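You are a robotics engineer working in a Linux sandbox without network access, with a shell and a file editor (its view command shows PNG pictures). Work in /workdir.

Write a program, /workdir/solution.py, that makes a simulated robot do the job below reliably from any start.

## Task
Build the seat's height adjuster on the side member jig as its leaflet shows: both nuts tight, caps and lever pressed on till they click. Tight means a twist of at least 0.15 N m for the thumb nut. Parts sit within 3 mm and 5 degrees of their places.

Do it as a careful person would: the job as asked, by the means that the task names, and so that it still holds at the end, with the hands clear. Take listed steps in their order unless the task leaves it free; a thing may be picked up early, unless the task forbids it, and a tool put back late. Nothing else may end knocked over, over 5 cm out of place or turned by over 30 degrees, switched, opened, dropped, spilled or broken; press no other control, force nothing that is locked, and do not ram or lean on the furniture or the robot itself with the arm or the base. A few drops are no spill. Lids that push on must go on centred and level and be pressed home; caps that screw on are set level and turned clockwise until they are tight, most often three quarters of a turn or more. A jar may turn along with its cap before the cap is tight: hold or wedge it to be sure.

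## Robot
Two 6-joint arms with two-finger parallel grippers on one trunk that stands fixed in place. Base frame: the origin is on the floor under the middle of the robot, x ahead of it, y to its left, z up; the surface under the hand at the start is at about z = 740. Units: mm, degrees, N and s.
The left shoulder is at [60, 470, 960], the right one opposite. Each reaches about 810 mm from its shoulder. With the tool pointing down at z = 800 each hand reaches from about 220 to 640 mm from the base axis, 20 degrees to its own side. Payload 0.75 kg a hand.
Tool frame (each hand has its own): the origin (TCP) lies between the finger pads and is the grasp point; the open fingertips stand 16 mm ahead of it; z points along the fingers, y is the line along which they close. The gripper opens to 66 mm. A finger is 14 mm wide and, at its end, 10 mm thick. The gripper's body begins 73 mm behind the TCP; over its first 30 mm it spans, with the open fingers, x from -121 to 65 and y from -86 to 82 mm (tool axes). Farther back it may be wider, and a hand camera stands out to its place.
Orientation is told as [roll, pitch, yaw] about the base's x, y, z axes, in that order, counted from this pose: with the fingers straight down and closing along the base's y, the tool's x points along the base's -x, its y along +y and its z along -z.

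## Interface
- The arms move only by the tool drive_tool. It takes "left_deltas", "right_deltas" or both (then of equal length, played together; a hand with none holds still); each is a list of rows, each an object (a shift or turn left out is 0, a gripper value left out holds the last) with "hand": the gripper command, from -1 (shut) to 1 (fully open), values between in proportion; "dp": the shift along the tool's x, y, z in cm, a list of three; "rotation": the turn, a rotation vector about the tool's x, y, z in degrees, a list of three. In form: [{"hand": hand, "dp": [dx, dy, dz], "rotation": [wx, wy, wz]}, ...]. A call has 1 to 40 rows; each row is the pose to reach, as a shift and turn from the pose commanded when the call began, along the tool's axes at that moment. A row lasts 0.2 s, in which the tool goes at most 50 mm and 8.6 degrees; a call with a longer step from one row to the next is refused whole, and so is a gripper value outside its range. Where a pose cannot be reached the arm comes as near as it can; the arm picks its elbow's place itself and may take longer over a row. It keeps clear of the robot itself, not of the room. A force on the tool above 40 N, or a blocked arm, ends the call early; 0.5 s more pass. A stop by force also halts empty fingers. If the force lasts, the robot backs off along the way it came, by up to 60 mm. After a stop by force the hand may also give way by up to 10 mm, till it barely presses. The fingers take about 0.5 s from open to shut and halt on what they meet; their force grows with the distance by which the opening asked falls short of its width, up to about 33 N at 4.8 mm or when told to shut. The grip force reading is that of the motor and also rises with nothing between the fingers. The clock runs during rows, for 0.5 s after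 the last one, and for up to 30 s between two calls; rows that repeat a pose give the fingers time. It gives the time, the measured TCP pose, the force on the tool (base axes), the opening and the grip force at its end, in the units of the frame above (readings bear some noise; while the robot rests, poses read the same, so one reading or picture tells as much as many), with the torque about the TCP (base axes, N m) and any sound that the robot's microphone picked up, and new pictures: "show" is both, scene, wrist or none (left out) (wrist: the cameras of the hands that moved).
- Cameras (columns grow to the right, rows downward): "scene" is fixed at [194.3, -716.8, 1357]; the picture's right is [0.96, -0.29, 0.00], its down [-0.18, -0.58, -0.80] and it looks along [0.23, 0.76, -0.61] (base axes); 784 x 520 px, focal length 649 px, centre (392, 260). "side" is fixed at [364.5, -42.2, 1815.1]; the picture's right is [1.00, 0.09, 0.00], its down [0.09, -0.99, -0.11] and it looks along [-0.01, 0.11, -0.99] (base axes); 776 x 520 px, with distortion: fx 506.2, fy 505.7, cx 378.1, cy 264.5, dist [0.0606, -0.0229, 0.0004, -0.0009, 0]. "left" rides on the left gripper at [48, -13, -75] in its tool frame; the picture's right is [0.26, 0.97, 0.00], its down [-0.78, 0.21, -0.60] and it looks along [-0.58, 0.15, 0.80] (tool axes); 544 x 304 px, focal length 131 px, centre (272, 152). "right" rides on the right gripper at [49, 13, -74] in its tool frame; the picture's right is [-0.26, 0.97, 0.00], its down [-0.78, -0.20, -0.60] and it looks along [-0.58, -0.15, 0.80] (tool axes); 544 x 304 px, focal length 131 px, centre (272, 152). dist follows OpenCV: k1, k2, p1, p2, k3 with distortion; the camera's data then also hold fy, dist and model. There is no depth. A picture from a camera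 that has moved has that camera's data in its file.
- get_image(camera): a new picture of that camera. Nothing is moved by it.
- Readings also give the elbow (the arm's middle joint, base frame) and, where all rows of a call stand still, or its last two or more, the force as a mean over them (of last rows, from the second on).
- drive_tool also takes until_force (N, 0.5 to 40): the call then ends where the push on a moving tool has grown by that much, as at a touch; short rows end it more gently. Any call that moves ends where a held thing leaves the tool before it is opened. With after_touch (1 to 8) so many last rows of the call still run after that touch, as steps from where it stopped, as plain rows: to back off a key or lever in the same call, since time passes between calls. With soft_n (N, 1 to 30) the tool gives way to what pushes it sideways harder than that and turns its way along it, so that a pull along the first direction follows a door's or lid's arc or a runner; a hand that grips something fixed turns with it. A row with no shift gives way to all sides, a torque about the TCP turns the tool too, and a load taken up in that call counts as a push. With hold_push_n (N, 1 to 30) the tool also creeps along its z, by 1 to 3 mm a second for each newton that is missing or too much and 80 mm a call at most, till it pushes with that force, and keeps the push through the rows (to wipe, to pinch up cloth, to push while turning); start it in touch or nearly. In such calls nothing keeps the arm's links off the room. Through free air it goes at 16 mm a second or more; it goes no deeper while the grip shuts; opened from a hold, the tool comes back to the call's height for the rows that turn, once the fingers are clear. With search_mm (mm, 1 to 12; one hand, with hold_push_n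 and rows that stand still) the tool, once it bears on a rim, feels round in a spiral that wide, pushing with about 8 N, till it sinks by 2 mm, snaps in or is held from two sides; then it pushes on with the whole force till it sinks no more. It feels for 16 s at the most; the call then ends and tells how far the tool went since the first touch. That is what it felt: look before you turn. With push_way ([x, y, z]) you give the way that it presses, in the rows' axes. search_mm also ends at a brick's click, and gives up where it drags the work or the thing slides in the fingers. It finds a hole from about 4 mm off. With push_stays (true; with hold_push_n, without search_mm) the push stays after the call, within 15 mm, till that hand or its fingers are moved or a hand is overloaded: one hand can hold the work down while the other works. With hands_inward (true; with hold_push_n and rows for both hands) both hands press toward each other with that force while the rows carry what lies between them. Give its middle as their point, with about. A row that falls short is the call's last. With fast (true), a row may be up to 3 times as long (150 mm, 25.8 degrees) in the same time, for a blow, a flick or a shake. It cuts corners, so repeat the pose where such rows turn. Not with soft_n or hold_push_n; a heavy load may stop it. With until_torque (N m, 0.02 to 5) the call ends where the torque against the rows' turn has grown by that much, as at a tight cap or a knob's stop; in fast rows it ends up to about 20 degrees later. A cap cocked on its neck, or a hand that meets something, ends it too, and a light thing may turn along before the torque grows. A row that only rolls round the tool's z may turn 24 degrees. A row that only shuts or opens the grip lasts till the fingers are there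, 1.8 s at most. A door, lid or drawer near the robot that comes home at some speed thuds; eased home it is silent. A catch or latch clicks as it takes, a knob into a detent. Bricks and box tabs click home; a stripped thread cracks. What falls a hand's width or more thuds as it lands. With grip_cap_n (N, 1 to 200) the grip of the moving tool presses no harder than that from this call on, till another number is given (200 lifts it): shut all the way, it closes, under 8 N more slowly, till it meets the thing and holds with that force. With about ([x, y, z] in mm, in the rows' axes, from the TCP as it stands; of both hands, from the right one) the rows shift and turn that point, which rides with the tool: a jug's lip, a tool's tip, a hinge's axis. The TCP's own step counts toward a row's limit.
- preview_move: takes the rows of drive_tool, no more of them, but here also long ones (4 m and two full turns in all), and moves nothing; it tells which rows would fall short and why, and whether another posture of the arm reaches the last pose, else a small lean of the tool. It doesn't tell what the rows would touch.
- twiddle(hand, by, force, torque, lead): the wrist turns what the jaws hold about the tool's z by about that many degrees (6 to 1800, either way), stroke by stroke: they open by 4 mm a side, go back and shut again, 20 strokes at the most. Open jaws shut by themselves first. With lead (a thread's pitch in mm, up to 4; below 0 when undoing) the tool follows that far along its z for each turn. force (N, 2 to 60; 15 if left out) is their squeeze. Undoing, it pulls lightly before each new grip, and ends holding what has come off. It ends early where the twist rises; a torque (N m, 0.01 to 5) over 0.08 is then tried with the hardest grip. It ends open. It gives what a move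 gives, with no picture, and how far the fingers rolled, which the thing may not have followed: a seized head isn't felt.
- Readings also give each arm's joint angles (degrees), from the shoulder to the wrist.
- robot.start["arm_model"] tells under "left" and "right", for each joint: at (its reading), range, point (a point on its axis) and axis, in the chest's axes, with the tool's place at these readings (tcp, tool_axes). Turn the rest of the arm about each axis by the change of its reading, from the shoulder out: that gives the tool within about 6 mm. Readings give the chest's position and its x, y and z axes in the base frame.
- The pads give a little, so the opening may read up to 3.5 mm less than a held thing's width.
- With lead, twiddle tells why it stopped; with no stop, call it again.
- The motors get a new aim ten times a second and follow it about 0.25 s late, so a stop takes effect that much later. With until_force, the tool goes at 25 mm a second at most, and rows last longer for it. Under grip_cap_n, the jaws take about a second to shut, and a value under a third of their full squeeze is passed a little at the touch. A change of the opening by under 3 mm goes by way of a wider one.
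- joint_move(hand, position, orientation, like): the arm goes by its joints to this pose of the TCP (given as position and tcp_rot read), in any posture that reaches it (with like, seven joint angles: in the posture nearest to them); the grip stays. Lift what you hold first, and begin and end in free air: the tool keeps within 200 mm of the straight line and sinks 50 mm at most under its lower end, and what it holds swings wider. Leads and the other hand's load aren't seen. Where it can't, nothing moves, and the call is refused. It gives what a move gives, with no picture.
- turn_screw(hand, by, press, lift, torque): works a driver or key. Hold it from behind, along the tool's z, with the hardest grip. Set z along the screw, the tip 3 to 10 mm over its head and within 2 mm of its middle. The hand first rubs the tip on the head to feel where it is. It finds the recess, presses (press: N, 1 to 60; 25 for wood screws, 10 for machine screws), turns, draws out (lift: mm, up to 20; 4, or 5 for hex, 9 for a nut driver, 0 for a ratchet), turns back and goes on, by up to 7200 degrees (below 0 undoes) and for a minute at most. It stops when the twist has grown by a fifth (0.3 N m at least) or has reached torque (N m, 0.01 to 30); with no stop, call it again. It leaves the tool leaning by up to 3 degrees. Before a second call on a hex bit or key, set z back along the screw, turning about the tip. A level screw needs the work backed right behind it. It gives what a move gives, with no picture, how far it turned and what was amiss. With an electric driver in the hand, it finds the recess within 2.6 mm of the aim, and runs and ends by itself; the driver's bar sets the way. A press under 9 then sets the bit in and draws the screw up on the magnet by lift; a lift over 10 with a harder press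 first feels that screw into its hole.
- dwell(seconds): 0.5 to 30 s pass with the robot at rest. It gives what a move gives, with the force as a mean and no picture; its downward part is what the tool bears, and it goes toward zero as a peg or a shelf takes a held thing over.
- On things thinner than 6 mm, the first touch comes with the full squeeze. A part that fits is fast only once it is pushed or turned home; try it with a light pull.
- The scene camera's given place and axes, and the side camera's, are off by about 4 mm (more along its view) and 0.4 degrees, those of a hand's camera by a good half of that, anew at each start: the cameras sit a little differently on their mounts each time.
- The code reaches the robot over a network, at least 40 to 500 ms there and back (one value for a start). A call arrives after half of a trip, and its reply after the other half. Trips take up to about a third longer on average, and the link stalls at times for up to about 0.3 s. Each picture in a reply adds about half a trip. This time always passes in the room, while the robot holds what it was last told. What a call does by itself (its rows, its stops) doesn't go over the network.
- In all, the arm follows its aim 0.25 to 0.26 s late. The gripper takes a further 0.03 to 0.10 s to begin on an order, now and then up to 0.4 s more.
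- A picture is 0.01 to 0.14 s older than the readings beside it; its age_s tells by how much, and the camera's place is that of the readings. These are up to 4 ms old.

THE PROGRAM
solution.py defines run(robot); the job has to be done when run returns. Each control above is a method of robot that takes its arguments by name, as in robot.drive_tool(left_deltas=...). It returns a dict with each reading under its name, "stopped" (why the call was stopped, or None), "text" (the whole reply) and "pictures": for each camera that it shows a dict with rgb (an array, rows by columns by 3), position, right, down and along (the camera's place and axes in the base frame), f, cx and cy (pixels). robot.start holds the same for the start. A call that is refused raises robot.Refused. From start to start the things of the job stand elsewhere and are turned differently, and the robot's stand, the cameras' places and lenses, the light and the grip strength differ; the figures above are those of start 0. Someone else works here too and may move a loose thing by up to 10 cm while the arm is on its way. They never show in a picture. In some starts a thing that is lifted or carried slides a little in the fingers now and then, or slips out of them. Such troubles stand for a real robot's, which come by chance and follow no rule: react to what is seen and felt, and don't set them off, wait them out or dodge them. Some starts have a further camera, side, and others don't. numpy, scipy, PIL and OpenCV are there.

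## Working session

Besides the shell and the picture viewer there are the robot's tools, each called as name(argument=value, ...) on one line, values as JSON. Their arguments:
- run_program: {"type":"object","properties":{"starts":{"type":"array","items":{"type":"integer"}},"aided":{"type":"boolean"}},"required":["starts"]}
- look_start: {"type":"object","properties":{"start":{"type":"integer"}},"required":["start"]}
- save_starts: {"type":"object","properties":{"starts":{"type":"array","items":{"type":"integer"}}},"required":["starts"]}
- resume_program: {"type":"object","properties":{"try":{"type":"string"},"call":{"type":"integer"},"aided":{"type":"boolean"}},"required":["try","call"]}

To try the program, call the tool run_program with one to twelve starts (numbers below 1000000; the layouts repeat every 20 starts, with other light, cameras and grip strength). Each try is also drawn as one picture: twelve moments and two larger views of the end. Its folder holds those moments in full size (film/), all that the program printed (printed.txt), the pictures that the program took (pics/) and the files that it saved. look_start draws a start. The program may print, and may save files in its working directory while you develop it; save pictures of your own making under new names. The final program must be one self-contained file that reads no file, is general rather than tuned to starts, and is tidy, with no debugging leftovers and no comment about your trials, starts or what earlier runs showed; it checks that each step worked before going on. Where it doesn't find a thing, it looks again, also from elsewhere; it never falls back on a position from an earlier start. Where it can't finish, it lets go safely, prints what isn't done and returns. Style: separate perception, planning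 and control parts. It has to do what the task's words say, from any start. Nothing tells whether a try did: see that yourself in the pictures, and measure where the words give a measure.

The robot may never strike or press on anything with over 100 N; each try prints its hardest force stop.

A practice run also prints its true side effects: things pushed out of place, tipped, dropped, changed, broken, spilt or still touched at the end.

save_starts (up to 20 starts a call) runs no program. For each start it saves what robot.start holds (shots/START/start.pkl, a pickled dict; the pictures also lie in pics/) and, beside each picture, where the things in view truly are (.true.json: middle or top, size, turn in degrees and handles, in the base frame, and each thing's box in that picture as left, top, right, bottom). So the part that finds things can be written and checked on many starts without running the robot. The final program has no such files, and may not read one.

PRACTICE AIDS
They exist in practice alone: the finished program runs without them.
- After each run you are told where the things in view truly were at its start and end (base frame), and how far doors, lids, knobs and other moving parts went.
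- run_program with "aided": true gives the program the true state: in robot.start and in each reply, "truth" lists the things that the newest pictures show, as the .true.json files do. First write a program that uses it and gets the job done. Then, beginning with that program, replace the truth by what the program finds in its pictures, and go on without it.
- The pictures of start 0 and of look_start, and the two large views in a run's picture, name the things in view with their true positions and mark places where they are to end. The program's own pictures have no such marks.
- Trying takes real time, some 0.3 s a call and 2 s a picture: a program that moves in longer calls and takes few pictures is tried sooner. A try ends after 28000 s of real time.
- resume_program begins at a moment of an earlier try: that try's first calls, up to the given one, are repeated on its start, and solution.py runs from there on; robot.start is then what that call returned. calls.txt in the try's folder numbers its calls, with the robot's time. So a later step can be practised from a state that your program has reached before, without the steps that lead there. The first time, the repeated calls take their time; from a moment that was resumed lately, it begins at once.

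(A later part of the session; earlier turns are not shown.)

```bash
cd /workdir && cat src/s2_vision.py src/s3_find.py
```

```text
# ======================================================================================
# Perception: pictures, and fitting shapes to them
# ======================================================================================

@dataclass
class Fit:
    """A shape's pose in a camera's frame, and what the picture's edges say of it."""
    pose: np.ndarray
    seen: int = 0
    agreement: float = 0.0
    information: np.ndarray = field(default_factory=lambda: np.zeros((6, 6)))
    pull: np.ndarray = field(default_factory=lambda: np.zeros(6))


class View:
    """A hand camera's picture, with the joints that were read beside it."""
    EDGE_NOISE = 0.6

    def __init__(self, picture, side, joints, gap):
        self.rgb, self.side, self.joints, self.gap = picture["rgb"], side, joints, gap
        self.focal = picture["f"]
        self.centre = np.array([picture["cx"], picture["cy"]]) - 0.5
        red, green, blue = np.moveaxis(self.rgb.astype(np.float32), 2, 0)
        self.channels = np.dstack([0.3 * red + 0.59 * green + 0.11 * blue,
                                   0.7 * (red - green), 0.5 * (blue - green)])
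        self.covered = np.zeros(self.rgb.shape[:2], np.uint8)
        self.camera = None

    @cached_property
    def colours(self):
        """Logarithms relative to the green table's: shade, and tints toward red and blue."""
        red, green, blue = np.moveaxis(np.log(self.rgb.astype(np.float32) + 4), 2, 0)
        colours = np.dstack([green, red - green, blue - green])
        samples = colours[::3, ::3][(self.covered[::3, ::3] == 0) & (green[::3, ::3] > 4)]
        greenness = -samples[:, 1] - samples[:, 2]
        table = (greenness > 0.18) & (greenness < 0.5) & (samples[:, 1] < 0.08)
        return colours - np.median(samples[table] if table.any() else samples, axis=0)

    @cached_property
    def brass(self):
        """This view with only the outlines of yellow things, without their glints."""
        yellowness = np.clip(-self.colours[..., 2], 0.15, 0.45).astype(np.float32)
        yellowness = cv2.morphologyEx(yellowness, cv2.MORPH_CLOSE, np.ones((3, 3)))
        view = copy(self)
        view.channels = np.dstack([133 * cv2.GaussianBlur(yellowness, (0, 0), 0.7)] * 3)
        return view

    def colours_at(self, pixels):
        return cv2.remap(self.colours, *np.moveaxis(pixels.astype(np.float32), 2, 0), cv2.INTER_LINEAR)

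    def pixels(self, points):
        return self.focal * points[..., :2] / np.maximum(points[..., 2:], 3) + self.centre

    def cover_fingers(self, mount):
        for hull in Fingers(self.gap).hulls:
            corners = np.round(self.pixels(carry(inverse(mount), hull))).astype(np.int32)
            cv2.fillConvexPoly(self.covered, cv2.convexHull(corners), 1)
        self.covered = cv2.dilate(self.covered, np.ones((5, 5)))

    def shows(self, points):
        """Which points of the camera's frame lie in the picture and beside the fingers."""
        size = np.array(self.covered.shape[::-1])
        places = np.round(self.pixels(points)).astype(int)
        inside = (points[..., 2] > 10) & ((places > 2) & (places < size - 3)).all(-1)
        places = places.clip(0, size - 1)
        return inside & (self.covered[places[..., 1], places[..., 0]] == 0)

    def nearest_edges(self, places, normals, reach):
        """The way along each normal to the likeliest edge, and whether there is one."""
        steps = np.arange(-reach - 1, reach + 1.01, 0.5)
        profile = 0
        for aside in (-1, 0, 1):
            line = (places + aside * normals[:, ::-1] * (-1, 1))[:, None]
            line = (line + normals[:, None] * steps[:, None]).astype(np.float32)
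            profile = profile + cv2.remap(self.channels, line[..., 0], line[..., 1],
                                          cv2.INTER_CUBIC, borderMode=cv2.BORDER_REPLICATE) / 3
        slope = np.linalg.norm(profile[:, 2:] - profile[:, :-2], axis=2)
        before, here, after, steps = slope[:, :-2], slope[:, 1:-1], slope[:, 2:], steps[2:-2]
        score = np.minimum(here, 40) ** 0.7 * np.exp(-0.5 * (steps / (0.6 * reach)) ** 2)
        score *= (here >= after) & (here > before) & (here > 4)
        best = (np.arange(len(places)), score.argmax(1))
        bend = np.minimum(before[best] - 2 * here[best] + after[best], -1e-6)
        return steps[best[1]] + 0.25 * (before[best] - after[best]) / bend, score[best] > 0

    def visible(self, shape, at, others=()):
        if isinstance(shape, Fingers):
            return np.ones(len(shape.points), bool)
        keep = self.shows(points := carry(at, shape.points))
        for other, other_at in [(shape, at), *others]:
            back = inverse(other_at)
            keep[keep] = ~other.hides(carry(back, points[keep]), back[:3, 3])
        return keep

    def fit(self, shape, expected, covariance, reaches=(4, 3, 2, 1.5), others=(), first=None):
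        """Moves a shape from its expected pose onto the edges; others may hide it."""
        at, prior = expected if first is None else first, np.linalg.inv(covariance)
        for reach in reaches:
            keep = self.visible(shape, at, others)
            if keep.sum() < 8:
                return Fit(expected)
            points = shape.points[keep]
            places = self.pixels(carry(at, points))
            ways = unit(self.pixels(carry(at, points + 0.1 * shape.directions[keep])) - places)
            normals = ways[:, ::-1] * (1, -1)
            distances, found = self.nearest_edges(places, normals, reach)
            goals = (places * normals).sum(1) + distances
            for softness in (0.6, 0.35, 0.25, 0.25):
                seen = carry(at, points)
                flat = seen[:, :2] / seen[:, 2:]
                misses = goals - ((self.focal * flat + self.centre) * normals).sum(1)
                slopes = np.c_[normals, -(flat * normals).sum(1)] * self.focal / seen[:, 2:]
                slopes = slopes @ at[:3, :3]
                slopes = np.c_[slopes, np.cross(points, slopes)]
                weights = found / (self.EDGE_NOISE * (1 + (misses / (softness * reach)) ** 2)) ** 2
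                information = slopes.T @ (slopes * weights[:, None])
                pull = slopes.T @ (weights * misses)
                step = np.linalg.solve(information + prior,
                                       pull - prior @ twist_between(expected, at))
                at = twisted(at, step)
        agreement = (found & (abs(misses) < 0.7)).mean()
        return Fit(at, len(points), agreement, information, pull - information @ step)


class Calibration:
    """How the arms and their cameras truly stand, and where the jig is, from all views so far.

    For each arm: six joint offsets, the sag of shoulder and elbow, and the twist of the camera
    on its mount. For the jig: x, y, z and yaw.
    """
    ARM_SPREAD = np.r_[np.full(6, 2 * DEG), 0.5 * DEG, 0.5 * DEG, [2.0] * 3, [0.25 * DEG] * 3]
    JIG_SPREAD = np.array([200, 200, 0.3, 10 * DEG])
    UNMODELLED = spread(0.25, 0.07)

    def __init__(self, start, kinematics):
        self.kinematics = kinematics
        self.usual = np.r_[np.zeros(28), 390, 0, TABLE_Z, 0]
        self.prior = np.diag(np.r_[self.ARM_SPREAD, self.ARM_SPREAD, self.JIG_SPREAD] ** -2.0)
        self.values, self.covariance = self.usual.copy(), np.linalg.inv(self.prior)
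        self.sightings, self.mounts = [], {}
        for side in SIDES:
            picture = start["pictures"][side]
            axes = np.transpose([picture[name] for name in ("right", "down", "along")])
            axes = Rotation.from_matrix(read_pose(start, side)[:3, :3].T @ axes).as_matrix()
            self.mounts[side] = pose(CAMERA_PLACE[side], axes)

    @staticmethod
    def span(side):
        first = 14 * SIDES.index(side)
        return slice(first, first + 14)

    @property
    def jig(self):
        return level_pose(*self.values[-4:])

    def mount(self, side):
        return twisted(self.mounts[side], self.values[self.span(side)][8:])

    def true_joints(self, side, joints):
        values = self.values[self.span(side)]
        true = joints + values[:6]
        true[..., 1:3] += values[6:8] * self.kinematics[side].leverage(joints)
        return true

    def tool(self, side, joints):
        """Where the tool truly is at these readings."""
        return self.kinematics[side].tool(self.true_joints(side, joints))

    def readings(self, side, tool):
        """The joint readings at which the tool truly has this pose."""
        wanted = joints = self.kinematics[side].joints(tool)
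        for _ in range(2):
            joints = joints + wanted - self.true_joints(side, joints)
        return joints

    def predict(self, side, joints=None):
        """The jig's pose in the camera (without joints: the tool's), and its slopes."""
        mount, slopes = self.mount(side), np.zeros((6, len(self.values)))
        arm, at = slopes[:, self.span(side)], inverse(mount)
        if joints is not None:
            kinematics, jig = self.kinematics[side], self.jig
            tool, twists = kinematics.frames(self.true_joints(side, joints))
            at = inverse(tool @ mount) @ jig
            arm[:, :6] = -adjoint(inverse(jig)) @ twists
            arm[:, 6:8] = arm[:, 1:3] * kinematics.leverage(joints)
            slopes[:3, -4:-1], slopes[5, -1] = jig[:3, :3].T, 1
        arm[:, 8:] = -adjoint(inverse(at))
        return at, slopes

    def wobble(self, side, at):
        """What the model misses in one view, as a covariance of the twist of a thing seen."""
        into = adjoint(inverse(self.mount(side) @ at))
        return into @ self.UNMODELLED @ into.T

    def expect(self, side, joints=None):
        at, slopes = self.predict(side, joints)
        return at, slopes @ self.covariance @ slopes.T + self.wobble(side, at)

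    def add(self, side, joints, fit):
        blur = np.eye(6) + fit.information @ self.wobble(side, fit.pose)
        self.sightings.append((side, joints, fit.pose, np.linalg.solve(blur, fit.information),
                               np.linalg.solve(blur, fit.pull)))
        for _ in range(3 if len(self.sightings) < 16 else 1):
            information, pull = self.prior.copy(), self.prior @ (self.usual - self.values)
            for side, joints, seen, weight, own_pull in self.sightings:
                at, slopes = self.predict(side, joints)
                miss = twist_between(at, seen)
                trust = 1 / (1 + miss @ weight @ miss / 40) if len(self.sightings) > 16 else 1
                information += trust * slopes.T @ weight @ slopes
                pull += trust * slopes.T @ (weight @ miss + own_pull)
            self.covariance = np.linalg.inv(information)
            self.values = self.values + self.covariance @ pull


# ======================================================================================
# Perception: finding things by colour
# ======================================================================================

class Plan:
    """A picture's colours as seen from straight above, true to scale at one height."""

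    def __init__(self, view, height, area, cell):
        x0, x1, y0, y1 = area
        self.cell = cell
        x, y = np.meshgrid(np.arange(x0, x1, cell), np.arange(y0, y1, cell))
        self.places = np.dstack([x, y])
        points = np.dstack([x, y, 0 * x + height])
        rays = points - view.camera[:3, 3]
        self.slant = np.linalg.norm(rays[..., :2], axis=2) / -rays[..., 2]
        points = carry(inverse(view.camera), points)
        self.valid = view.shows(points)
        self.shade, self.red, self.blue = np.moveaxis(view.colours_at(view.pixels(points)), 2, 0)
        self.table = np.hypot(self.red, self.blue) < 0.09

    def stamp(self, outlines, yaw, radius):
        """A square mask with the turned outlines filled in."""
        half = int(radius / self.cell)
        mask = np.zeros((2 * half + 1, 2 * half + 1), np.float32)
        for outline in outlines:
            cells = outline @ turn((0, 0, yaw))[:2, :2].T / self.cell + half
            cv2.fillPoly(mask, [np.round(cells * 16).astype(np.int32)], 1.0, shift=4)
        return mask

    def grown(self, mask, margin):
        size = 2 * round(margin / self.cell) + 1
        return cv2.dilate(mask, cv2.getStructuringElement(cv2.MORPH_ELLIPSE, (size, size)))

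    def vote(self, evidence, stamp):
        """For each place of the stamp, the share of it that agrees less the share that does not."""
        signed = np.where(self.valid, 2 * evidence.astype(np.float32) - 1, 0).astype(np.float32)
        return cv2.filter2D(signed, -1, stamp / abs(stamp).sum(), borderType=cv2.BORDER_CONSTANT)


def jig_guesses(view):
    """Likely poses of the jig: a grey plate on the green table, with a dark rail."""
    plan = Plan(view, TABLE_Z + BASE_TOP, (220, 580, -420, 420), 3.0)
    guesses = []
    for yaw in np.arange(-9, 10, 3) * DEG:
        plate = plan.stamp([box(-88, 88, -148, 148)], yaw, 210)
        border = plan.stamp([box(-104, 104, -168, 168)], yaw, 210) - plate
        rail = plan.stamp([box(-78, -54, -140, 140)], yaw, 210)
        score = (plan.vote(~plan.table, plate) + plan.vote(plan.table, border)
                 + 0.5 * plan.vote(plan.shade < -0.45, rail))
        best = np.unravel_index(score.argmax(), score.shape)
        guesses.append((score[best], level_pose(*plan.places[best], TABLE_Z, yaw)))
    return [guess for _, guess in sorted(guesses, key=lambda pair: -pair[0])]


def first_jig_fit(view, expected, covariance):
    """The best fit of the jig where the camera's place is only roughly known."""
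    best = Fit(expected)
    for guess in jig_guesses(view)[:4]:
        for height in (0, -12, 12):
            first = inverse(view.camera) @ raised(guess, height)
            fit = view.fit(JIG, first, covariance, (12, 10, 8, 5, 3, 2, 1.5))
            if fit.agreement * fit.seen > best.agreement * best.seen:
                best = fit
            if best.agreement > 0.88 and best.seen > 350:
                return best
    return best


def part_guesses(view, kind, foot):
    """Poses at which a patch of a part's colour has its outline, each with a score up to 1."""
    shape, (x, y, _) = kind.shape, view.camera[:3, 3]
    area = (max(215, x - 330), min(720, x + 330), y - 330, y + 330)
    plan = Plan(view, foot + kind.bulk, area, 3.0 if kind.period else 2.0)
    evidence, outlines = kind.colour(plan), [each - shape.middle for each in shape.outlines]
    yaws, scores = np.arange(0, kind.period or 0.1, 10 * DEG), []
    for yaw in yaws:
        body = plan.stamp(outlines, yaw, shape.radius + 14)
        border = plan.grown(body, 10) - plan.grown(body, 3)
        scores.append(plan.vote(evidence, body / body.sum() - border / border.sum()))
    around = plan.stamp([disc(0, 0, 36)], 0, 38) - plan.stamp([disc(0, 0, 22)], 0, 38)
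    bare = plan.vote(plan.table, around)
    plausible = bare > -0.45 if foot == TABLE_Z else bare < 0.2 * (foot != TABLE_Z + kind.stored)
    score, guesses = np.max(scores, axis=0) * (plausible & (plan.slant < 1.8)), []
    while score.max() > 0.45 and len(guesses) < kind.count + 2:
        best = np.unravel_index(score.argmax(), score.shape)
        yaw = yaws[np.argmax([each[best] for each in scores])]
        at = level_pose(*plan.places[best], foot, yaw) @ level_pose(*-shape.middle, 0)
        guesses.append((score[best], at))
        score[np.linalg.norm(plan.places - plan.places[best], axis=2) < 20] = 0
    return guesses


@dataclass(eq=False)
class Part:
    """A part as last seen: its pose, the weight of the evidence, and the pose's covariance."""
    kind: Kind
    pose: np.ndarray
    weight: float = 1.0
    doubt: np.ndarray = field(default_factory=lambda: np.zeros((6, 6)))
    agreement: float = 0.0      # of its edges with the last view of it

    @property
    def middle(self):
        return carry(self.pose, np.r_[self.kind.shape.middle, 0])

    def loosen(self, shift, angle):
        """Allows for its having moved by so many mm and degrees."""
        turning = np.ones(3) * angle * (1, 1, 1 if self.kind.period else 0.001)
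        self.doubt = self.doubt + spread(shift, turning)

    def turn_by(self, step):
        """Moves it by a pose that is given in its own frame."""
        into = adjoint(inverse(step))
        self.pose, self.doubt = self.pose @ step, into @ self.doubt @ into.T

    def overlaps(self, other):
        return np.linalg.norm(self.middle - other.middle) < 18 or any(
            b.kind.shape.height_at(carry(inverse(b.pose) @ a.pose, a.kind.shape.points)).mean() > 1
            for a, b in ((self, other), (other, self)))

    def fit(self, view, others, reaches=(4, 3, 2, 1.5)):
        """What a view makes of it: the edges' agreement, the share in sight, pose and doubt.

        Its apparent size tells little of its distance, so that is allowed to err.
        """
        shape, into = self.kind.shape, inverse(view.camera)
        at, others = into @ self.pose, [(other, into @ place) for other, place in others]
        sight = np.r_[at[:3, 3] @ at[:3, :3], 0, 0, 0] * (0.003 + 0.12 / shape.radius)
        total = self.doubt + np.outer(sight, sight)
        fit = (view.brass if self.kind is LYING_NUT else view).fit(shape, at, total, reaches, others)
        share = self.doubt @ np.linalg.inv(total)
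        gained = total - np.linalg.inv(np.linalg.inv(total) + fit.information)
        return (fit.agreement, fit.seen / shape.showing,
                twisted(self.pose, share @ twist_between(at, fit.pose)),
                self.doubt - share @ gained @ share.T)

    def shows_bore(self, view):
        """Whether a nut's bore is darker than the face round it, where this pose puts them."""
        rings = [np.insert(np.vstack([disc(0, 0, radius) for radius in radii]), 2, 16, axis=1)
                 for radii in ((1, 2.5), (5.6, 6.6))]
        points = carry(inverse(view.camera) @ self.pose @ self.kind.shape.stance, rings)
        bore, face = view.colours_at(view.pixels(points)) @ (1, 1, 0)
        return np.percentile(face, 10) - np.percentile(bore, 90) > 0.06


def detect(view, kind, foot, others):
    """The parts of a kind that stand at one height."""
    found, eye = [], view.camera[:3, 3]
    for score, guess in part_guesses(view, kind, foot):
        part = Part(kind, guess)
        part.loosen((4, 4, 0.6), (0.1, 0.1, 5))
        agreement, in_sight, part.pose, _ = part.fit(view, others)
        part.weight = score * agreement ** 2 * min(1, 250 / np.linalg.norm(part.middle - eye))
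        if part.weight > 0.2 and in_sight > 0.35:
            found.append(part)
    return found


class Scene:
    """What lies where: the loose parts, the mounted ones, and where bare table was seen."""
    AREA, CELL = (180, 800, -720, 600), 2.0

    def __init__(self, calibration):
        self.calibration = calibration
        self.loose, self.mounted = [], []
        x0, x1, y0, y1 = self.AREA
        self.places = np.dstack(np.meshgrid(np.arange(x0, x1, self.CELL),
                                            np.arange(y0, y1, self.CELL)))
        self.table = np.zeros(self.places.shape[:2], bool)
        self.pad = self.table.copy()

    def things(self, without=None):
        return [(JIG, self.calibration.jig)] + [
            (part.kind.shape, part.pose) for part in self.loose + self.mounted if part is not without]

    def loose_of(self, kind):
        return [part for part in self.loose if part.kind.name == kind.name]

    def local(self, at):
        """The map's cells in the frame of a level pose."""
        return (self.places - at[:2, 3]) @ at[:2, :2]

    def track(self, part, view, reaches=(4, 3, 2, 1.5)):
        """Refines a part's pose; tells whether the view shows it there."""
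        part.loosen(0.3, 0.1)
        part.agreement, in_sight, at, doubt = part.fit(view, self.things(part), reaches)
        if part.agreement > 0.45 and in_sight > 0.12:
            part.pose, part.doubt = at, doubt
            return True
        return False

    def best_fit(self, kind, guesses, view, shift, angle, favour=0.0):
        """The part that fits a view best near one of these poses; the first may be favoured."""
        parts = [Part(kind, guess) for guess in guesses]
        for part in parts:
            part.loosen(shift, angle)
            agreement, in_sight, part.pose, part.doubt = part.fit(view, self.things())
            part.agreement = agreement * (in_sight > 0.12)
        return max(parts, key=lambda part: part.agreement + favour * (part is parts[0]))

    def best_posture(self, kind, at, view, postures):
        """The part that fits a view best about a pose. A nut may have toppled: its bore tells how."""
        doubt = (3, 3, 0.4), (0.1, 0.1, 10)
        if kind not in postures:
            return self.best_fit(kind, [at], view, *doubt)
        parts = [self.best_fit(each, [at @ spin], view, *doubt)
                 for each in postures[kind] for spin in NUT.spins[::2 if each.period else 24]]

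        def score(part):
            bore = 0 if part.kind is LYING_NUT else 0.2 if part.shows_bore(view) else -0.4
            return part.agreement + bore + 0.04 * (part.kind is kind)

        note('   postures', *[max(score(part) for part in parts if part.kind is each) for each in postures[kind]])
        return max(parts, key=score)

    def refit(self, part, view, postures):
        """Takes a loose part's pose afresh from a view; gives the part, or None if it isn't there."""
        self.loose.remove(part)
        part.loosen((2, 2, 0.3), (0.1, 0.1, 2))
        there = self.track(part, view)
        if part.kind in postures and part.pose[2, 3] < TABLE_Z + PIN_TOP:
            best = self.best_posture(part.kind, part.pose, view, postures)
            if best.agreement > 0.48 and (best.kind is not part.kind or best.kind.period or not there):
                part, there = best, True
        if not there:
            return None
        self.loose.append(part)
        return part

    def jig_as_seen(self, view, *held):
        """The jig's pose for the arm in the posture of this view."""
        into = inverse(view.camera)
        others = self.things()[1:] + [(part.kind.shape, part.pose) for part in held]
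        expected, covariance = self.calibration.expect(view.side, view.joints)
        fit = view.fit(JIG, expected, 4 * covariance,
                       others=[(shape, into @ at) for shape, at in others])
        note('   jig', fit.seen, fit.agreement, (view.camera @ fit.pose - self.calibration.jig)[:3, 3])
        return view.camera @ fit.pose if fit.agreement > 0.6 else self.calibration.jig

    def is_gone(self, part, view):
        ray = part.middle - view.camera[:3, 3]
        if np.linalg.norm(ray) > 340 or np.hypot(*ray[:2]) > -1.2 * ray[2]:
            return False
        trial = Part(part.kind, part.pose)
        trial.loosen((2.5, 2.5, 0.6), (0.1, 0.1, 2))
        agreement, in_sight, _, _ = trial.fit(view, self.things(part))
        return in_sight > 0.5 and agreement < 0.45

    def update(self, view):
        """Takes in all that a view shows of the table."""
        plan = Plan(view, TABLE_Z, self.AREA, self.CELL)
        table = (plan.valid & plan.table & (plan.slant < 2.2)).astype(np.uint8)
        self.table |= cv2.morphologyEx(table, cv2.MORPH_OPEN, np.ones((3, 3))) > 0
        self.loose = [part for part in self.loose if not self.is_gone(part, view)]
        jig = [(JIG, self.calibration.jig)]
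        for kind in KINDS:
            for height in {0, kind.stored}:
                for part in detect(view, kind, TABLE_Z + height, jig):
                    if not JIG.height_at(carry(inverse(self.calibration.jig), part.middle)):
                        self.admit(part)

    def comb(self, kind, view):
        """Looks harder for a part that was lost: it may have toppled, or lie on the jig."""
        for foot in TABLE_Z + np.array([0, BASE_TOP, MEMBER_TOP, LINK_TOP, RATCHET_TOP]):
            for _, guess in part_guesses(view, kind, foot):
                near = np.linalg.norm(guess[:3, 3] - view.camera[:3, 3]) < 260
                if near and abs(self.level_under(Part(kind, guess)) - foot) < 3:
                    part = self.best_posture(kind, guess, view, FROM_ABOVE)
                    part.weight = 0.5 * part.agreement
                    if part.agreement > (0.7 if foot == TABLE_Z else 0.78):
                        self.admit(part)

    def level_under(self, part):
        """How high the known things stand under a part."""
        points = (carry(part.pose, part.kind.shape.points) * 2 + part.middle) / 3
        tops = [np.where(own > 0, own + at[2, 3], TABLE_Z) for shape, at in self.things()
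                for own in [shape.height_at(carry(inverse(at), points))]]
        return np.percentile(np.max(tops, axis=0), 70)

    def admit(self, new):
        """Keeps the best supported parts that can lie side by side."""
        rivals = [part for part in self.loose if part.overlaps(new)]
        if any(part.weight >= new.weight for part in rivals):
            return
        self.loose = [part for part in self.loose if part not in rivals] + [new]
        alike = self.loose_of(new.kind)
        mounted = sum(part.kind.name == new.kind.name for part in self.mounted)
        if len(alike) + mounted > new.kind.count:
            self.loose.remove(min(alike, key=lambda part: part.weight))

    def vacate(self, part):
        """Notes what a part leaves behind when it is lifted: bare table, or its pad."""
        self.loose.remove(part)
        self.table, self.pad = self.ground([part])

    def ground(self, parts):
        """The cells of the table and of the links' pad, with those under these parts."""
        table, pad = self.table.copy(), self.pad.copy()
        for part in parts:
            local, height = self.local(part.pose), part.pose[2, 3] - TABLE_Z
            if height < 5:
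                under = (part.kind.shape.height_at(local) > 0).astype(np.uint8)
                table |= cv2.dilate(under, np.ones((7, 7))) > 0
            elif part.kind.stored and height < part.kind.stored + 5:
                pad |= (abs(local) < (105, 68)).all(2)
        return table, pad
```

```bash
cd /workdir && cat src/s4_plan.py
```

```text
# ======================================================================================
# Planning
# ======================================================================================

LONGEST_SPAN = 601.5
TRAVEL_Z = 832.0


def hand_pose(x, y, z, yaw=0.0, tilt=0.0):
    """The tool pointing down, turned by yaw, with its fingers tilted away from its camera."""
    return pose((x, y, z), turn((0, 0, yaw)) @ turn((0, -tilt, 0)) @ TOOL_DOWN)


def within_reach(kinematics, tool, span=LONGEST_SPAN):
    """The pose, drawn toward the shoulder at its height as far as needed."""
    wrist = kinematics.wrist(tool)
    excess = np.hypot(*wrist[:2]) - np.sqrt(span ** 2 - wrist[2] ** 2)
    return pose(np.r_[-max(0, excess) * unit(wrist[:2]), 0]) @ tool


def sweep(kinematics, start, goal, pace):
    """Joints from one posture to another; the wrist goes straight and a load stays level."""
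    first, last = kinematics.tool(start), kinematics.tool(goal)
    change = last[:3, :3] @ first[:3, :3].T
    rough = (goal - start) @ (1, 0, 0, 0, 0, -1)
    spin = rough + wrapped(np.arctan2(change[1, 0] - change[0, 1], change[0, 0] + change[1, 1]) - rough)
    rest = twist_between(level_pose(0, 0, 0, spin) @ first, last)[3:]
    turning = max(abs(goal - start)[3:].max(), abs(spin) + np.linalg.norm(rest))
    effort = max(np.linalg.norm(last[:3, 3] - first[:3, 3]) / pace, turning / (6 * DEG))
    count = int(1.5 + 1.2 * effort)
    path = []
    for time in np.arange(1, count) / count:
        share = time - 0.5 * np.sin(2 * np.pi * time) / (2 * np.pi)
        axes = turn((0, 0, share * spin)) @ first[:3, :3] @ turn(share * rest)
        wrist = (1 - share) * kinematics.wrist(first) + share * kinematics.wrist(last)
        path.append(kinematics.joints(
            pose(kinematics.shoulder + wrist + kinematics.hand * axes[:, 2], axes)))
    return path + [goal]


def strain(calibration, side, tools):
    """How awkward poses are for an arm; infinite where it can't take them."""
    joints = np.moveaxis(calibration.readings(side, tools), -1, 0) / DEG
    _, shoulder, elbow, forearm, pitch, roll = joints
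    possible = ((shoulder < 79.5) & (elbow > 19) & (elbow < 145) & (abs(forearm) < 70)
                & (pitch > 28) & (pitch < 118) & (abs(roll) < 155))
    span = calibration.kinematics[side].longest_span * np.cos(elbow * DEG / 2)
    cost = ((np.maximum(span - 535, 0) / 28) ** 2 + (np.maximum(span - 585, 0) / 5) ** 2
            + (forearm / 60) ** 2 + (roll / 200) ** 2)
    return np.where(possible, cost, np.inf)


def hand_points(gap):
    """Points on the fingers at an opening, and on the gripper's body, in the tool's frame."""
    sections = ((FINGERTIP_Z, -2, 8, 3), (13, -5, 9, 7), (6, -7, 11, 10), (-5, -10, 13, 13),
                (-20, -15, 16, 18), (-38, -22, 28, 42))
    fingers = [(x, sign * (gap / 2 + y), z) for z, back, front, thickness in sections
               for x in np.linspace(back, front, 3) for y in (0, thickness / 2, thickness)
               for sign in (1, -1)]
    body = [(x, y, -71) for x in (-27, 25) for y in np.linspace(-86, 86, 7)]
    body += [(x, y, -73) for x in (-121, -95, -60, 45, 65) for y in (-32, 0, 32)]
    return np.array(fingers), np.array(body)


class Terrain:
    """How high things stand above the table, for keeping the hand clear of them.

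    What was never seen as table is taken to rise away from the robot as the leaflet does.
    """
    PAD_TOP, SLOPE, SLIVER = 4.5, 2.0, 10.0
    STAND_EDGE, STAND_TOP = 188.0, 100.0
    HEADROOM, LOWEST_WAY = 13.0, 24.0

    def __init__(self, scene, without=None):
        self.scene = scene
        self.table, pad = scene.ground(scene.loose)
        self.heights = np.where(pad & ~self.table, self.PAD_TOP, 0).astype(np.float32)
        for shape, at in scene.things(without):
            own = shape.height_at(scene.local(at))
            self.heights = np.maximum(self.heights, (own + at[2, 3] - TABLE_Z) * (own > 0))
        known = self.table | (self.heights > 0)
        known = cv2.morphologyEx(known.astype(np.uint8), cv2.MORPH_CLOSE, np.ones((5, 5))) > 0
        columns = np.arange(known.shape[1])
        last_known = np.maximum.accumulate(np.where(known, columns, -1), axis=1)
        depth = (columns - last_known) * (last_known >= 0) * scene.CELL
        self.heights = np.maximum(self.heights, self.SLOPE * depth * (depth > self.SLIVER))
        self.heights[scene.places[..., 0] < self.STAND_EDGE] = self.STAND_TOP
        self.grown = {margin: self.dilated(self.heights, margin) for margin in (2, 6, 16)}

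    def dilated(self, heights, margin):
        size = 2 * round(margin / self.scene.CELL) + 1
        return cv2.dilate(heights.astype(np.float32),
                          cv2.getStructuringElement(cv2.MORPH_ELLIPSE, (size, size)))

    def at(self, grid, points):
        cells = np.round((points[..., :2] - self.scene.places[0, 0]) / self.scene.CELL).astype(int)
        return grid[cells[..., 1].clip(0, grid.shape[0] - 1), cells[..., 0].clip(0, grid.shape[1] - 1)]

    def crowding(self, tools, gap):
        """A cost for coming near things with the hand; infinite where it would touch them."""
        cost = 0.0
        for points, margins in zip(hand_points(gap), ((2, 6), (6, 16))):
            places = points @ np.swapaxes(tools[..., :3, :3], -1, -2) + tools[..., None, :3, 3]
            for margin, price in zip(margins, (np.inf, 1.5)):
                room = places[..., 2] - TABLE_Z - self.at(self.grown[margin], places)
                cost = cost + np.where(room.min(-1) < 0, price, 0)
        return cost

    def props_up(self, part):
        """Whether a part that lies below the pins touches something on which it may lean."""
        foot, rim = part.pose[2, 3] - TABLE_Z, carry(part.pose, part.kind.shape.points)
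        return foot < PIN_TOP and self.at(self.grown[2], rim).max() > foot + 3

    def route(self, tools, points, hand):
        """Lifts a way until these points of the tool clear everything; gives its corners.

        Between corners the wrist goes straight, a hand's length behind the tool.
        """
        places = points @ np.swapaxes(tools[:, :3, :3], 1, 2) + tools[:, None, :3, 3]
        floor = np.clip(self.at(self.grown[16], places) + self.HEADROOM, self.LOWEST_WAY, None)
        lifts = (TABLE_Z + floor - places[..., 2]).max(1).clip(0, 110)
        gone = np.r_[0, np.linalg.norm(np.diff(places[..., :2], axis=0), axis=2).mean(1).cumsum()]
        heights = (tools[:, 2, 3] + lifts - 0.7 * abs(gone[:, None] - gone)).max(1)
        corners, wrists = [0], heights - hand * tools[:, 2, 2]
        for last in range(2, len(tools)):
            ends, stretch = [corners[-1], last], slice(corners[-1], last)
            excess = np.interp(gone[stretch], gone[ends], wrists[ends]) - wrists[stretch]
            if excess.min() < -2 or excess.max() > 10:
                corners.append(last - 1)
        return [raised(tools[k], heights[k] - tools[k, 2, 3]) for k in corners + [-1]]

    def resting_places(self, kind):
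        """Poses between the arms at which a part can be put down: on the table or on the jig."""
        shape = kind.shape
        grid = np.mgrid[-140:140:4, -140:140:4].reshape(2, -1).T
        footprint = np.c_[grid, 0 * grid[:, 0]][shape.height_at(grid) > 0]
        spots = np.mgrid[250:560:15, -270:271:15].reshape(2, -1).T
        ledges = [(x, y, 0) for x in (-65, 0, 15, 30, 45, 60) for y in range(-105, 125, 15)]
        ledges = carry(self.scene.calibration.jig, ledges)[:, :2]
        edge = self.dilated(~self.table & (self.heights == 0), 30) > 0
        places = []
        for yaw in np.arange(0, kind.period or 0.1, 15 * DEG):
            at = level_pose(0, 0, 0, yaw) @ level_pose(*-shape.middle, 0)
            under = carry(at, footprint)[:, :2] + spots[:, None]
            free = (self.at(self.grown[16], under) == 0).all(1) & ~self.at(edge, under).any(1)
            places += [level_pose(*spot, TABLE_Z) @ at for spot in spots[free]]
            under = carry(at, footprint)[:, :2] + ledges[:, None]
            borne = (abs(self.at(self.heights, under) - MEMBER_TOP) < 0.5).mean(1)
            free = self.at(self.grown[6], under).max(1) < MEMBER_TOP + 0.5
            places += [level_pose(*spot, TABLE_Z + MEMBER_TOP) @ at
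                       for spot in ledges[free & (borne > (0.8 if kind.period else 0.99))]]
        return np.array(places).reshape(-1, 4, 4)


@dataclass
class Leg:
    """One pick and place. The hand's pose is given in the part's frame at either end."""
    cost: float
    side: str = ""
    width: float = 0.0
    picking: np.ndarray = None
    placing: np.ndarray = None
    spin: np.ndarray = None     # how the part is turned on its target
    rest: np.ndarray = None     # where it is put down for another grasp, if it must be
    origin: np.ndarray = None   # where it lay
    becomes: Kind = None        # for a toppled part: how it will lie
    tip: np.ndarray = field(default_factory=pose)   # and how it is tipped up for that


class Planner:
    """Chooses how to take one part to its seat, by way of a resting place if need be."""
    TILTS = np.array([0, 3, 6, 9, 12, 15, 18, 24, 30, 35, 40, 44, -8, -16, -24]) * DEG
    FARTHEST_BACK = -31 * DEG
    AWKWARD_TILT, AWKWARD_ROLLING = 16 * DEG, 9 * DEG
    PICK_PLAY, PLACE_PLAY = 15.0, 8.0
    REGRASP, MAKESHIFT = 5.0, 10.0

    def __init__(self, scene, part, grips=None, failures=0):
        """After failures the prices are shuffled, so that other grasps get their turn."""
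        self.calibration, self.part, self.terrain = scene.calibration, part, Terrain(scene, part)
        kind = part.kind
        tilts = np.r_[self.TILTS, self.FARTHEST_BACK] if kind.righted else self.TILTS
        grasps = [(*grip, tilt, grip in kind.makeshifts)
                  for grip in grips or kind.grips + kind.makeshifts for tilt in tilts]
        x, y, heights, yaws, self.widths, tilts, makeshift = np.transpose(grasps)
        self.hands = np.array([self.hand(*grasp) for grasp in zip(x, y, heights, yaws * DEG, tilts)])
        self.prices = ((tilts / self.AWKWARD_TILT) ** 2 + (0.1 + 0.4 * makeshift) * heights
                       + 0.04 * np.hypot(x - kind.balance[0], y - kind.balance[1])
                       + np.random.default_rng(failures).random(len(grasps)) * max(0, failures - 1))
        rolling = (tilts / self.AWKWARD_ROLLING) ** 2 * (kind is NUT)
        self.staying_prices = rolling + self.MAKESHIFT * makeshift
        self.seat_prices = np.minimum(rolling, self.REGRASP) + self.MAKESHIFT * makeshift
        self.drop = max(0, 1 - heights.min())
        self.spins = self.ways = kind.spins
        self.way_prices = np.zeros(len(self.spins))
        if kind.period and not kind.righted and part.pose[2, 3] > TABLE_Z + 5:
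            rolls = np.array([0, 4, -4, 8, -8, 12, -12])
            self.ways = np.array([pose(axes=turn((roll * DEG, 0, 0))) for roll in rolls])
            self.way_prices = abs(rolls) * 0.5

    @staticmethod
    def hand(x, y, height, yaw, tilt):
        """The hand that pinches at x, y with the lower corner of its fingertips at that height."""
        pinch = 1.0 + 3.0 * max(tilt, 0) / (30 * DEG)
        dip = max((7.8 - pinch) * np.sin(tilt), (-1.8 - pinch) * np.sin(tilt))
        return hand_pose(x, y, height + dip, yaw, tilt) @ pose((-pinch, 0, -FINGERTIP_Z))

    def costs(self, side, at, ways, rise, play=None):
        """The cost of each grasp, taken each way round, at poses of the part.

        With the fingers' play given, nearness to other things is counted too.
        """
        tools = at[..., None, None, :, :] @ ways[:, None] @ self.hands
        cost = np.maximum(strain(self.calibration, side, tools),
                          strain(self.calibration, side, raised(tools, rise))) + self.prices / 2
        if play is not None:
            for width in set(self.widths):
                chosen = np.isfinite(cost) & (self.widths == width)
                cost[chosen] += self.terrain.crowding(tools[chosen], min(width + play, 66))
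        return cost

    def leg(self, start, ways, way_prices, goal, rise, end_prices=0.0):
        legs = []
        for side in SIDES:
            picks = self.costs(side, start, ways, 15, self.PICK_PLAY) + way_prices[:, None]
            places = self.costs(side, goal, self.spins, rise, self.PLACE_PLAY)
            totals = picks.min(0) + places.min(0) + end_prices
            best = totals.argmin()
            hand = self.hands[best]
            legs.append(Leg(totals[best], side, self.widths[best],
                            ways[picks[:, best].argmin()] @ hand, hand,
                            self.spins[places[:, best].argmin()]))
        return min(legs, key=lambda leg: leg.cost)

    def in_place(self):
        """The best grasp for a part that is to stay where it is."""
        return self.leg(self.part.pose, self.spins, np.zeros(len(self.spins)), self.part.pose, 15,
                        self.staying_prices)

    def first_leg(self, goal, rise):
        """The next leg toward a goal that is entered from `rise` above it."""
        best = self.leg(self.part.pose, self.ways, self.way_prices, goal, rise, self.seat_prices)
        if best.cost > self.REGRASP + 1:
            best = min(best, self.by_resting_place(goal, rise, best.cost), key=lambda leg: leg.cost)
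        return best

    def nearest_rest(self, leg, tool):
        """Ends a leg at an easy resting place near a pose of the tool, else at its origin.

        A part that is to lie on its side is laid so that the hand can right it from there.
        """
        kind = leg.becomes or self.part.kind
        rests = self.terrain.resting_places(kind)
        if self.part.kind.righted:
            rests = rests[rests[:, 2, 3] == TABLE_Z]
        hand = leg.tip @ leg.placing
        hands = [raised(hand, max(0, 1 - carry(hand, hand_points(leg.width)[0])[:, 2].min()))]
        if kind.righted:
            hands.append(self.hand(*kind.grips[0][:3], np.pi, self.TILTS.max()))
        tools = rests[:, None, None] @ kind.spins[:, None] @ np.array(hands)
        costs = (strain(self.calibration, leg.side, raised(tools, 15)).sum(-1)
                 + np.linalg.norm(tools[..., 0, :3, 3] - tool[:3, 3], axis=-1) / 100
                 + np.linalg.norm(tools[..., 0, :3, :3] - tool[:3, :3], axis=(-2, -1)))
        for index in np.argsort(costs, axis=None)[:3000]:
            rest, spin = np.unravel_index(index, costs.shape)
            if np.isfinite(costs[rest, spin]) and not np.any(self.terrain.crowding(
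                    tools[rest, spin], leg.width + self.PLACE_PLAY)):
                leg.rest, leg.spin = rests[rest], kind.spins[spin]
                return
        leg.rest, leg.spin = leg.origin, leg.picking @ inverse(leg.placing)

    def righting(self):
        """The leg that tips a toppled part back, far enough for it to fall the rest of the way.

        The hand leans one way to grip it and the other way to set it down. Where it cannot lean
        far enough, the part is only laid better.
        """
        kind, legs = self.part.kind, []
        leans = np.arctan2(-self.hands[:, 0, 2], -self.hands[:, 2, 2])
        angles = leans + np.where(self.hands[:, 0, 0] > 0, -self.FARTHEST_BACK, self.TILTS.max())
        left = abs(kind.tipping - angles)
        enough = (left < 30 * DEG) & (abs(self.hands[:, 1, 1]) > 0.9)
        for side in SIDES:
            picks = self.costs(side, self.part.pose, self.ways, 15, self.PICK_PLAY)
            picks += np.where(enough, left / (2 * DEG), 25)
            way, best = np.unravel_index(picks.argmin(), picks.shape)
            leg = Leg(picks[way, best], side, self.widths[best], self.ways[way] @ self.hands[best],
                      self.hands[best])
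            if enough[best]:
                middle = kind.righted.shape.top / 2 + 7.5 * np.sin(left[best])
                leg.tip = (pose((0, 0, middle), turn((0, -angles[best], 0)))
                           @ pose((0, 0, -kind.shape.top / 2)))
                leg.becomes = kind.righted
            self.nearest_rest(leg, self.part.pose @ leg.picking)
            legs += [leg] * (leg.rest is not None)
        return min(legs, key=lambda leg: leg.cost, default=Leg(np.inf))

    def by_resting_place(self, goal, rise, limit):
        rests = self.terrain.resting_places(self.part.kind)
        there, onward = np.full((2, len(rests)), np.inf)
        for side in SIDES:
            picks = self.costs(side, self.part.pose, self.ways, 15, self.PICK_PLAY)
            picks = (picks + self.way_prices[:, None]).min(0)
            places = self.costs(side, goal, self.spins, rise, self.PLACE_PLAY).min(0) + self.seat_prices
            for first in range(0, len(rests), 500):
                batch = slice(first, first + 500)
                between = self.costs(side, rests[batch], self.spins, 15).min(1)
                there[batch] = np.minimum(there[batch], (picks + between).min(1))
                onward[batch] = np.minimum(onward[batch], (places + between).min(1))
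        detours = self.REGRASP + np.linalg.norm(rests[:, :3, 3] - self.part.middle, axis=1) / 400
        best, bounds = Leg(np.inf), there + onward + detours
        for index in np.argsort(bounds)[:150]:
            if bounds[index] >= min(limit, best.cost):
                break
            leg = self.leg(self.part.pose, self.ways, self.way_prices,
                           raised(rests[index], self.drop), 15)
            after = self.leg(rests[index], self.spins, np.zeros(len(self.spins)), goal, rise,
                             self.seat_prices)
            leg.cost, leg.rest = leg.cost + after.cost + detours[index], rests[index]
            best = min(best, leg, key=lambda leg: leg.cost)
        return best
```

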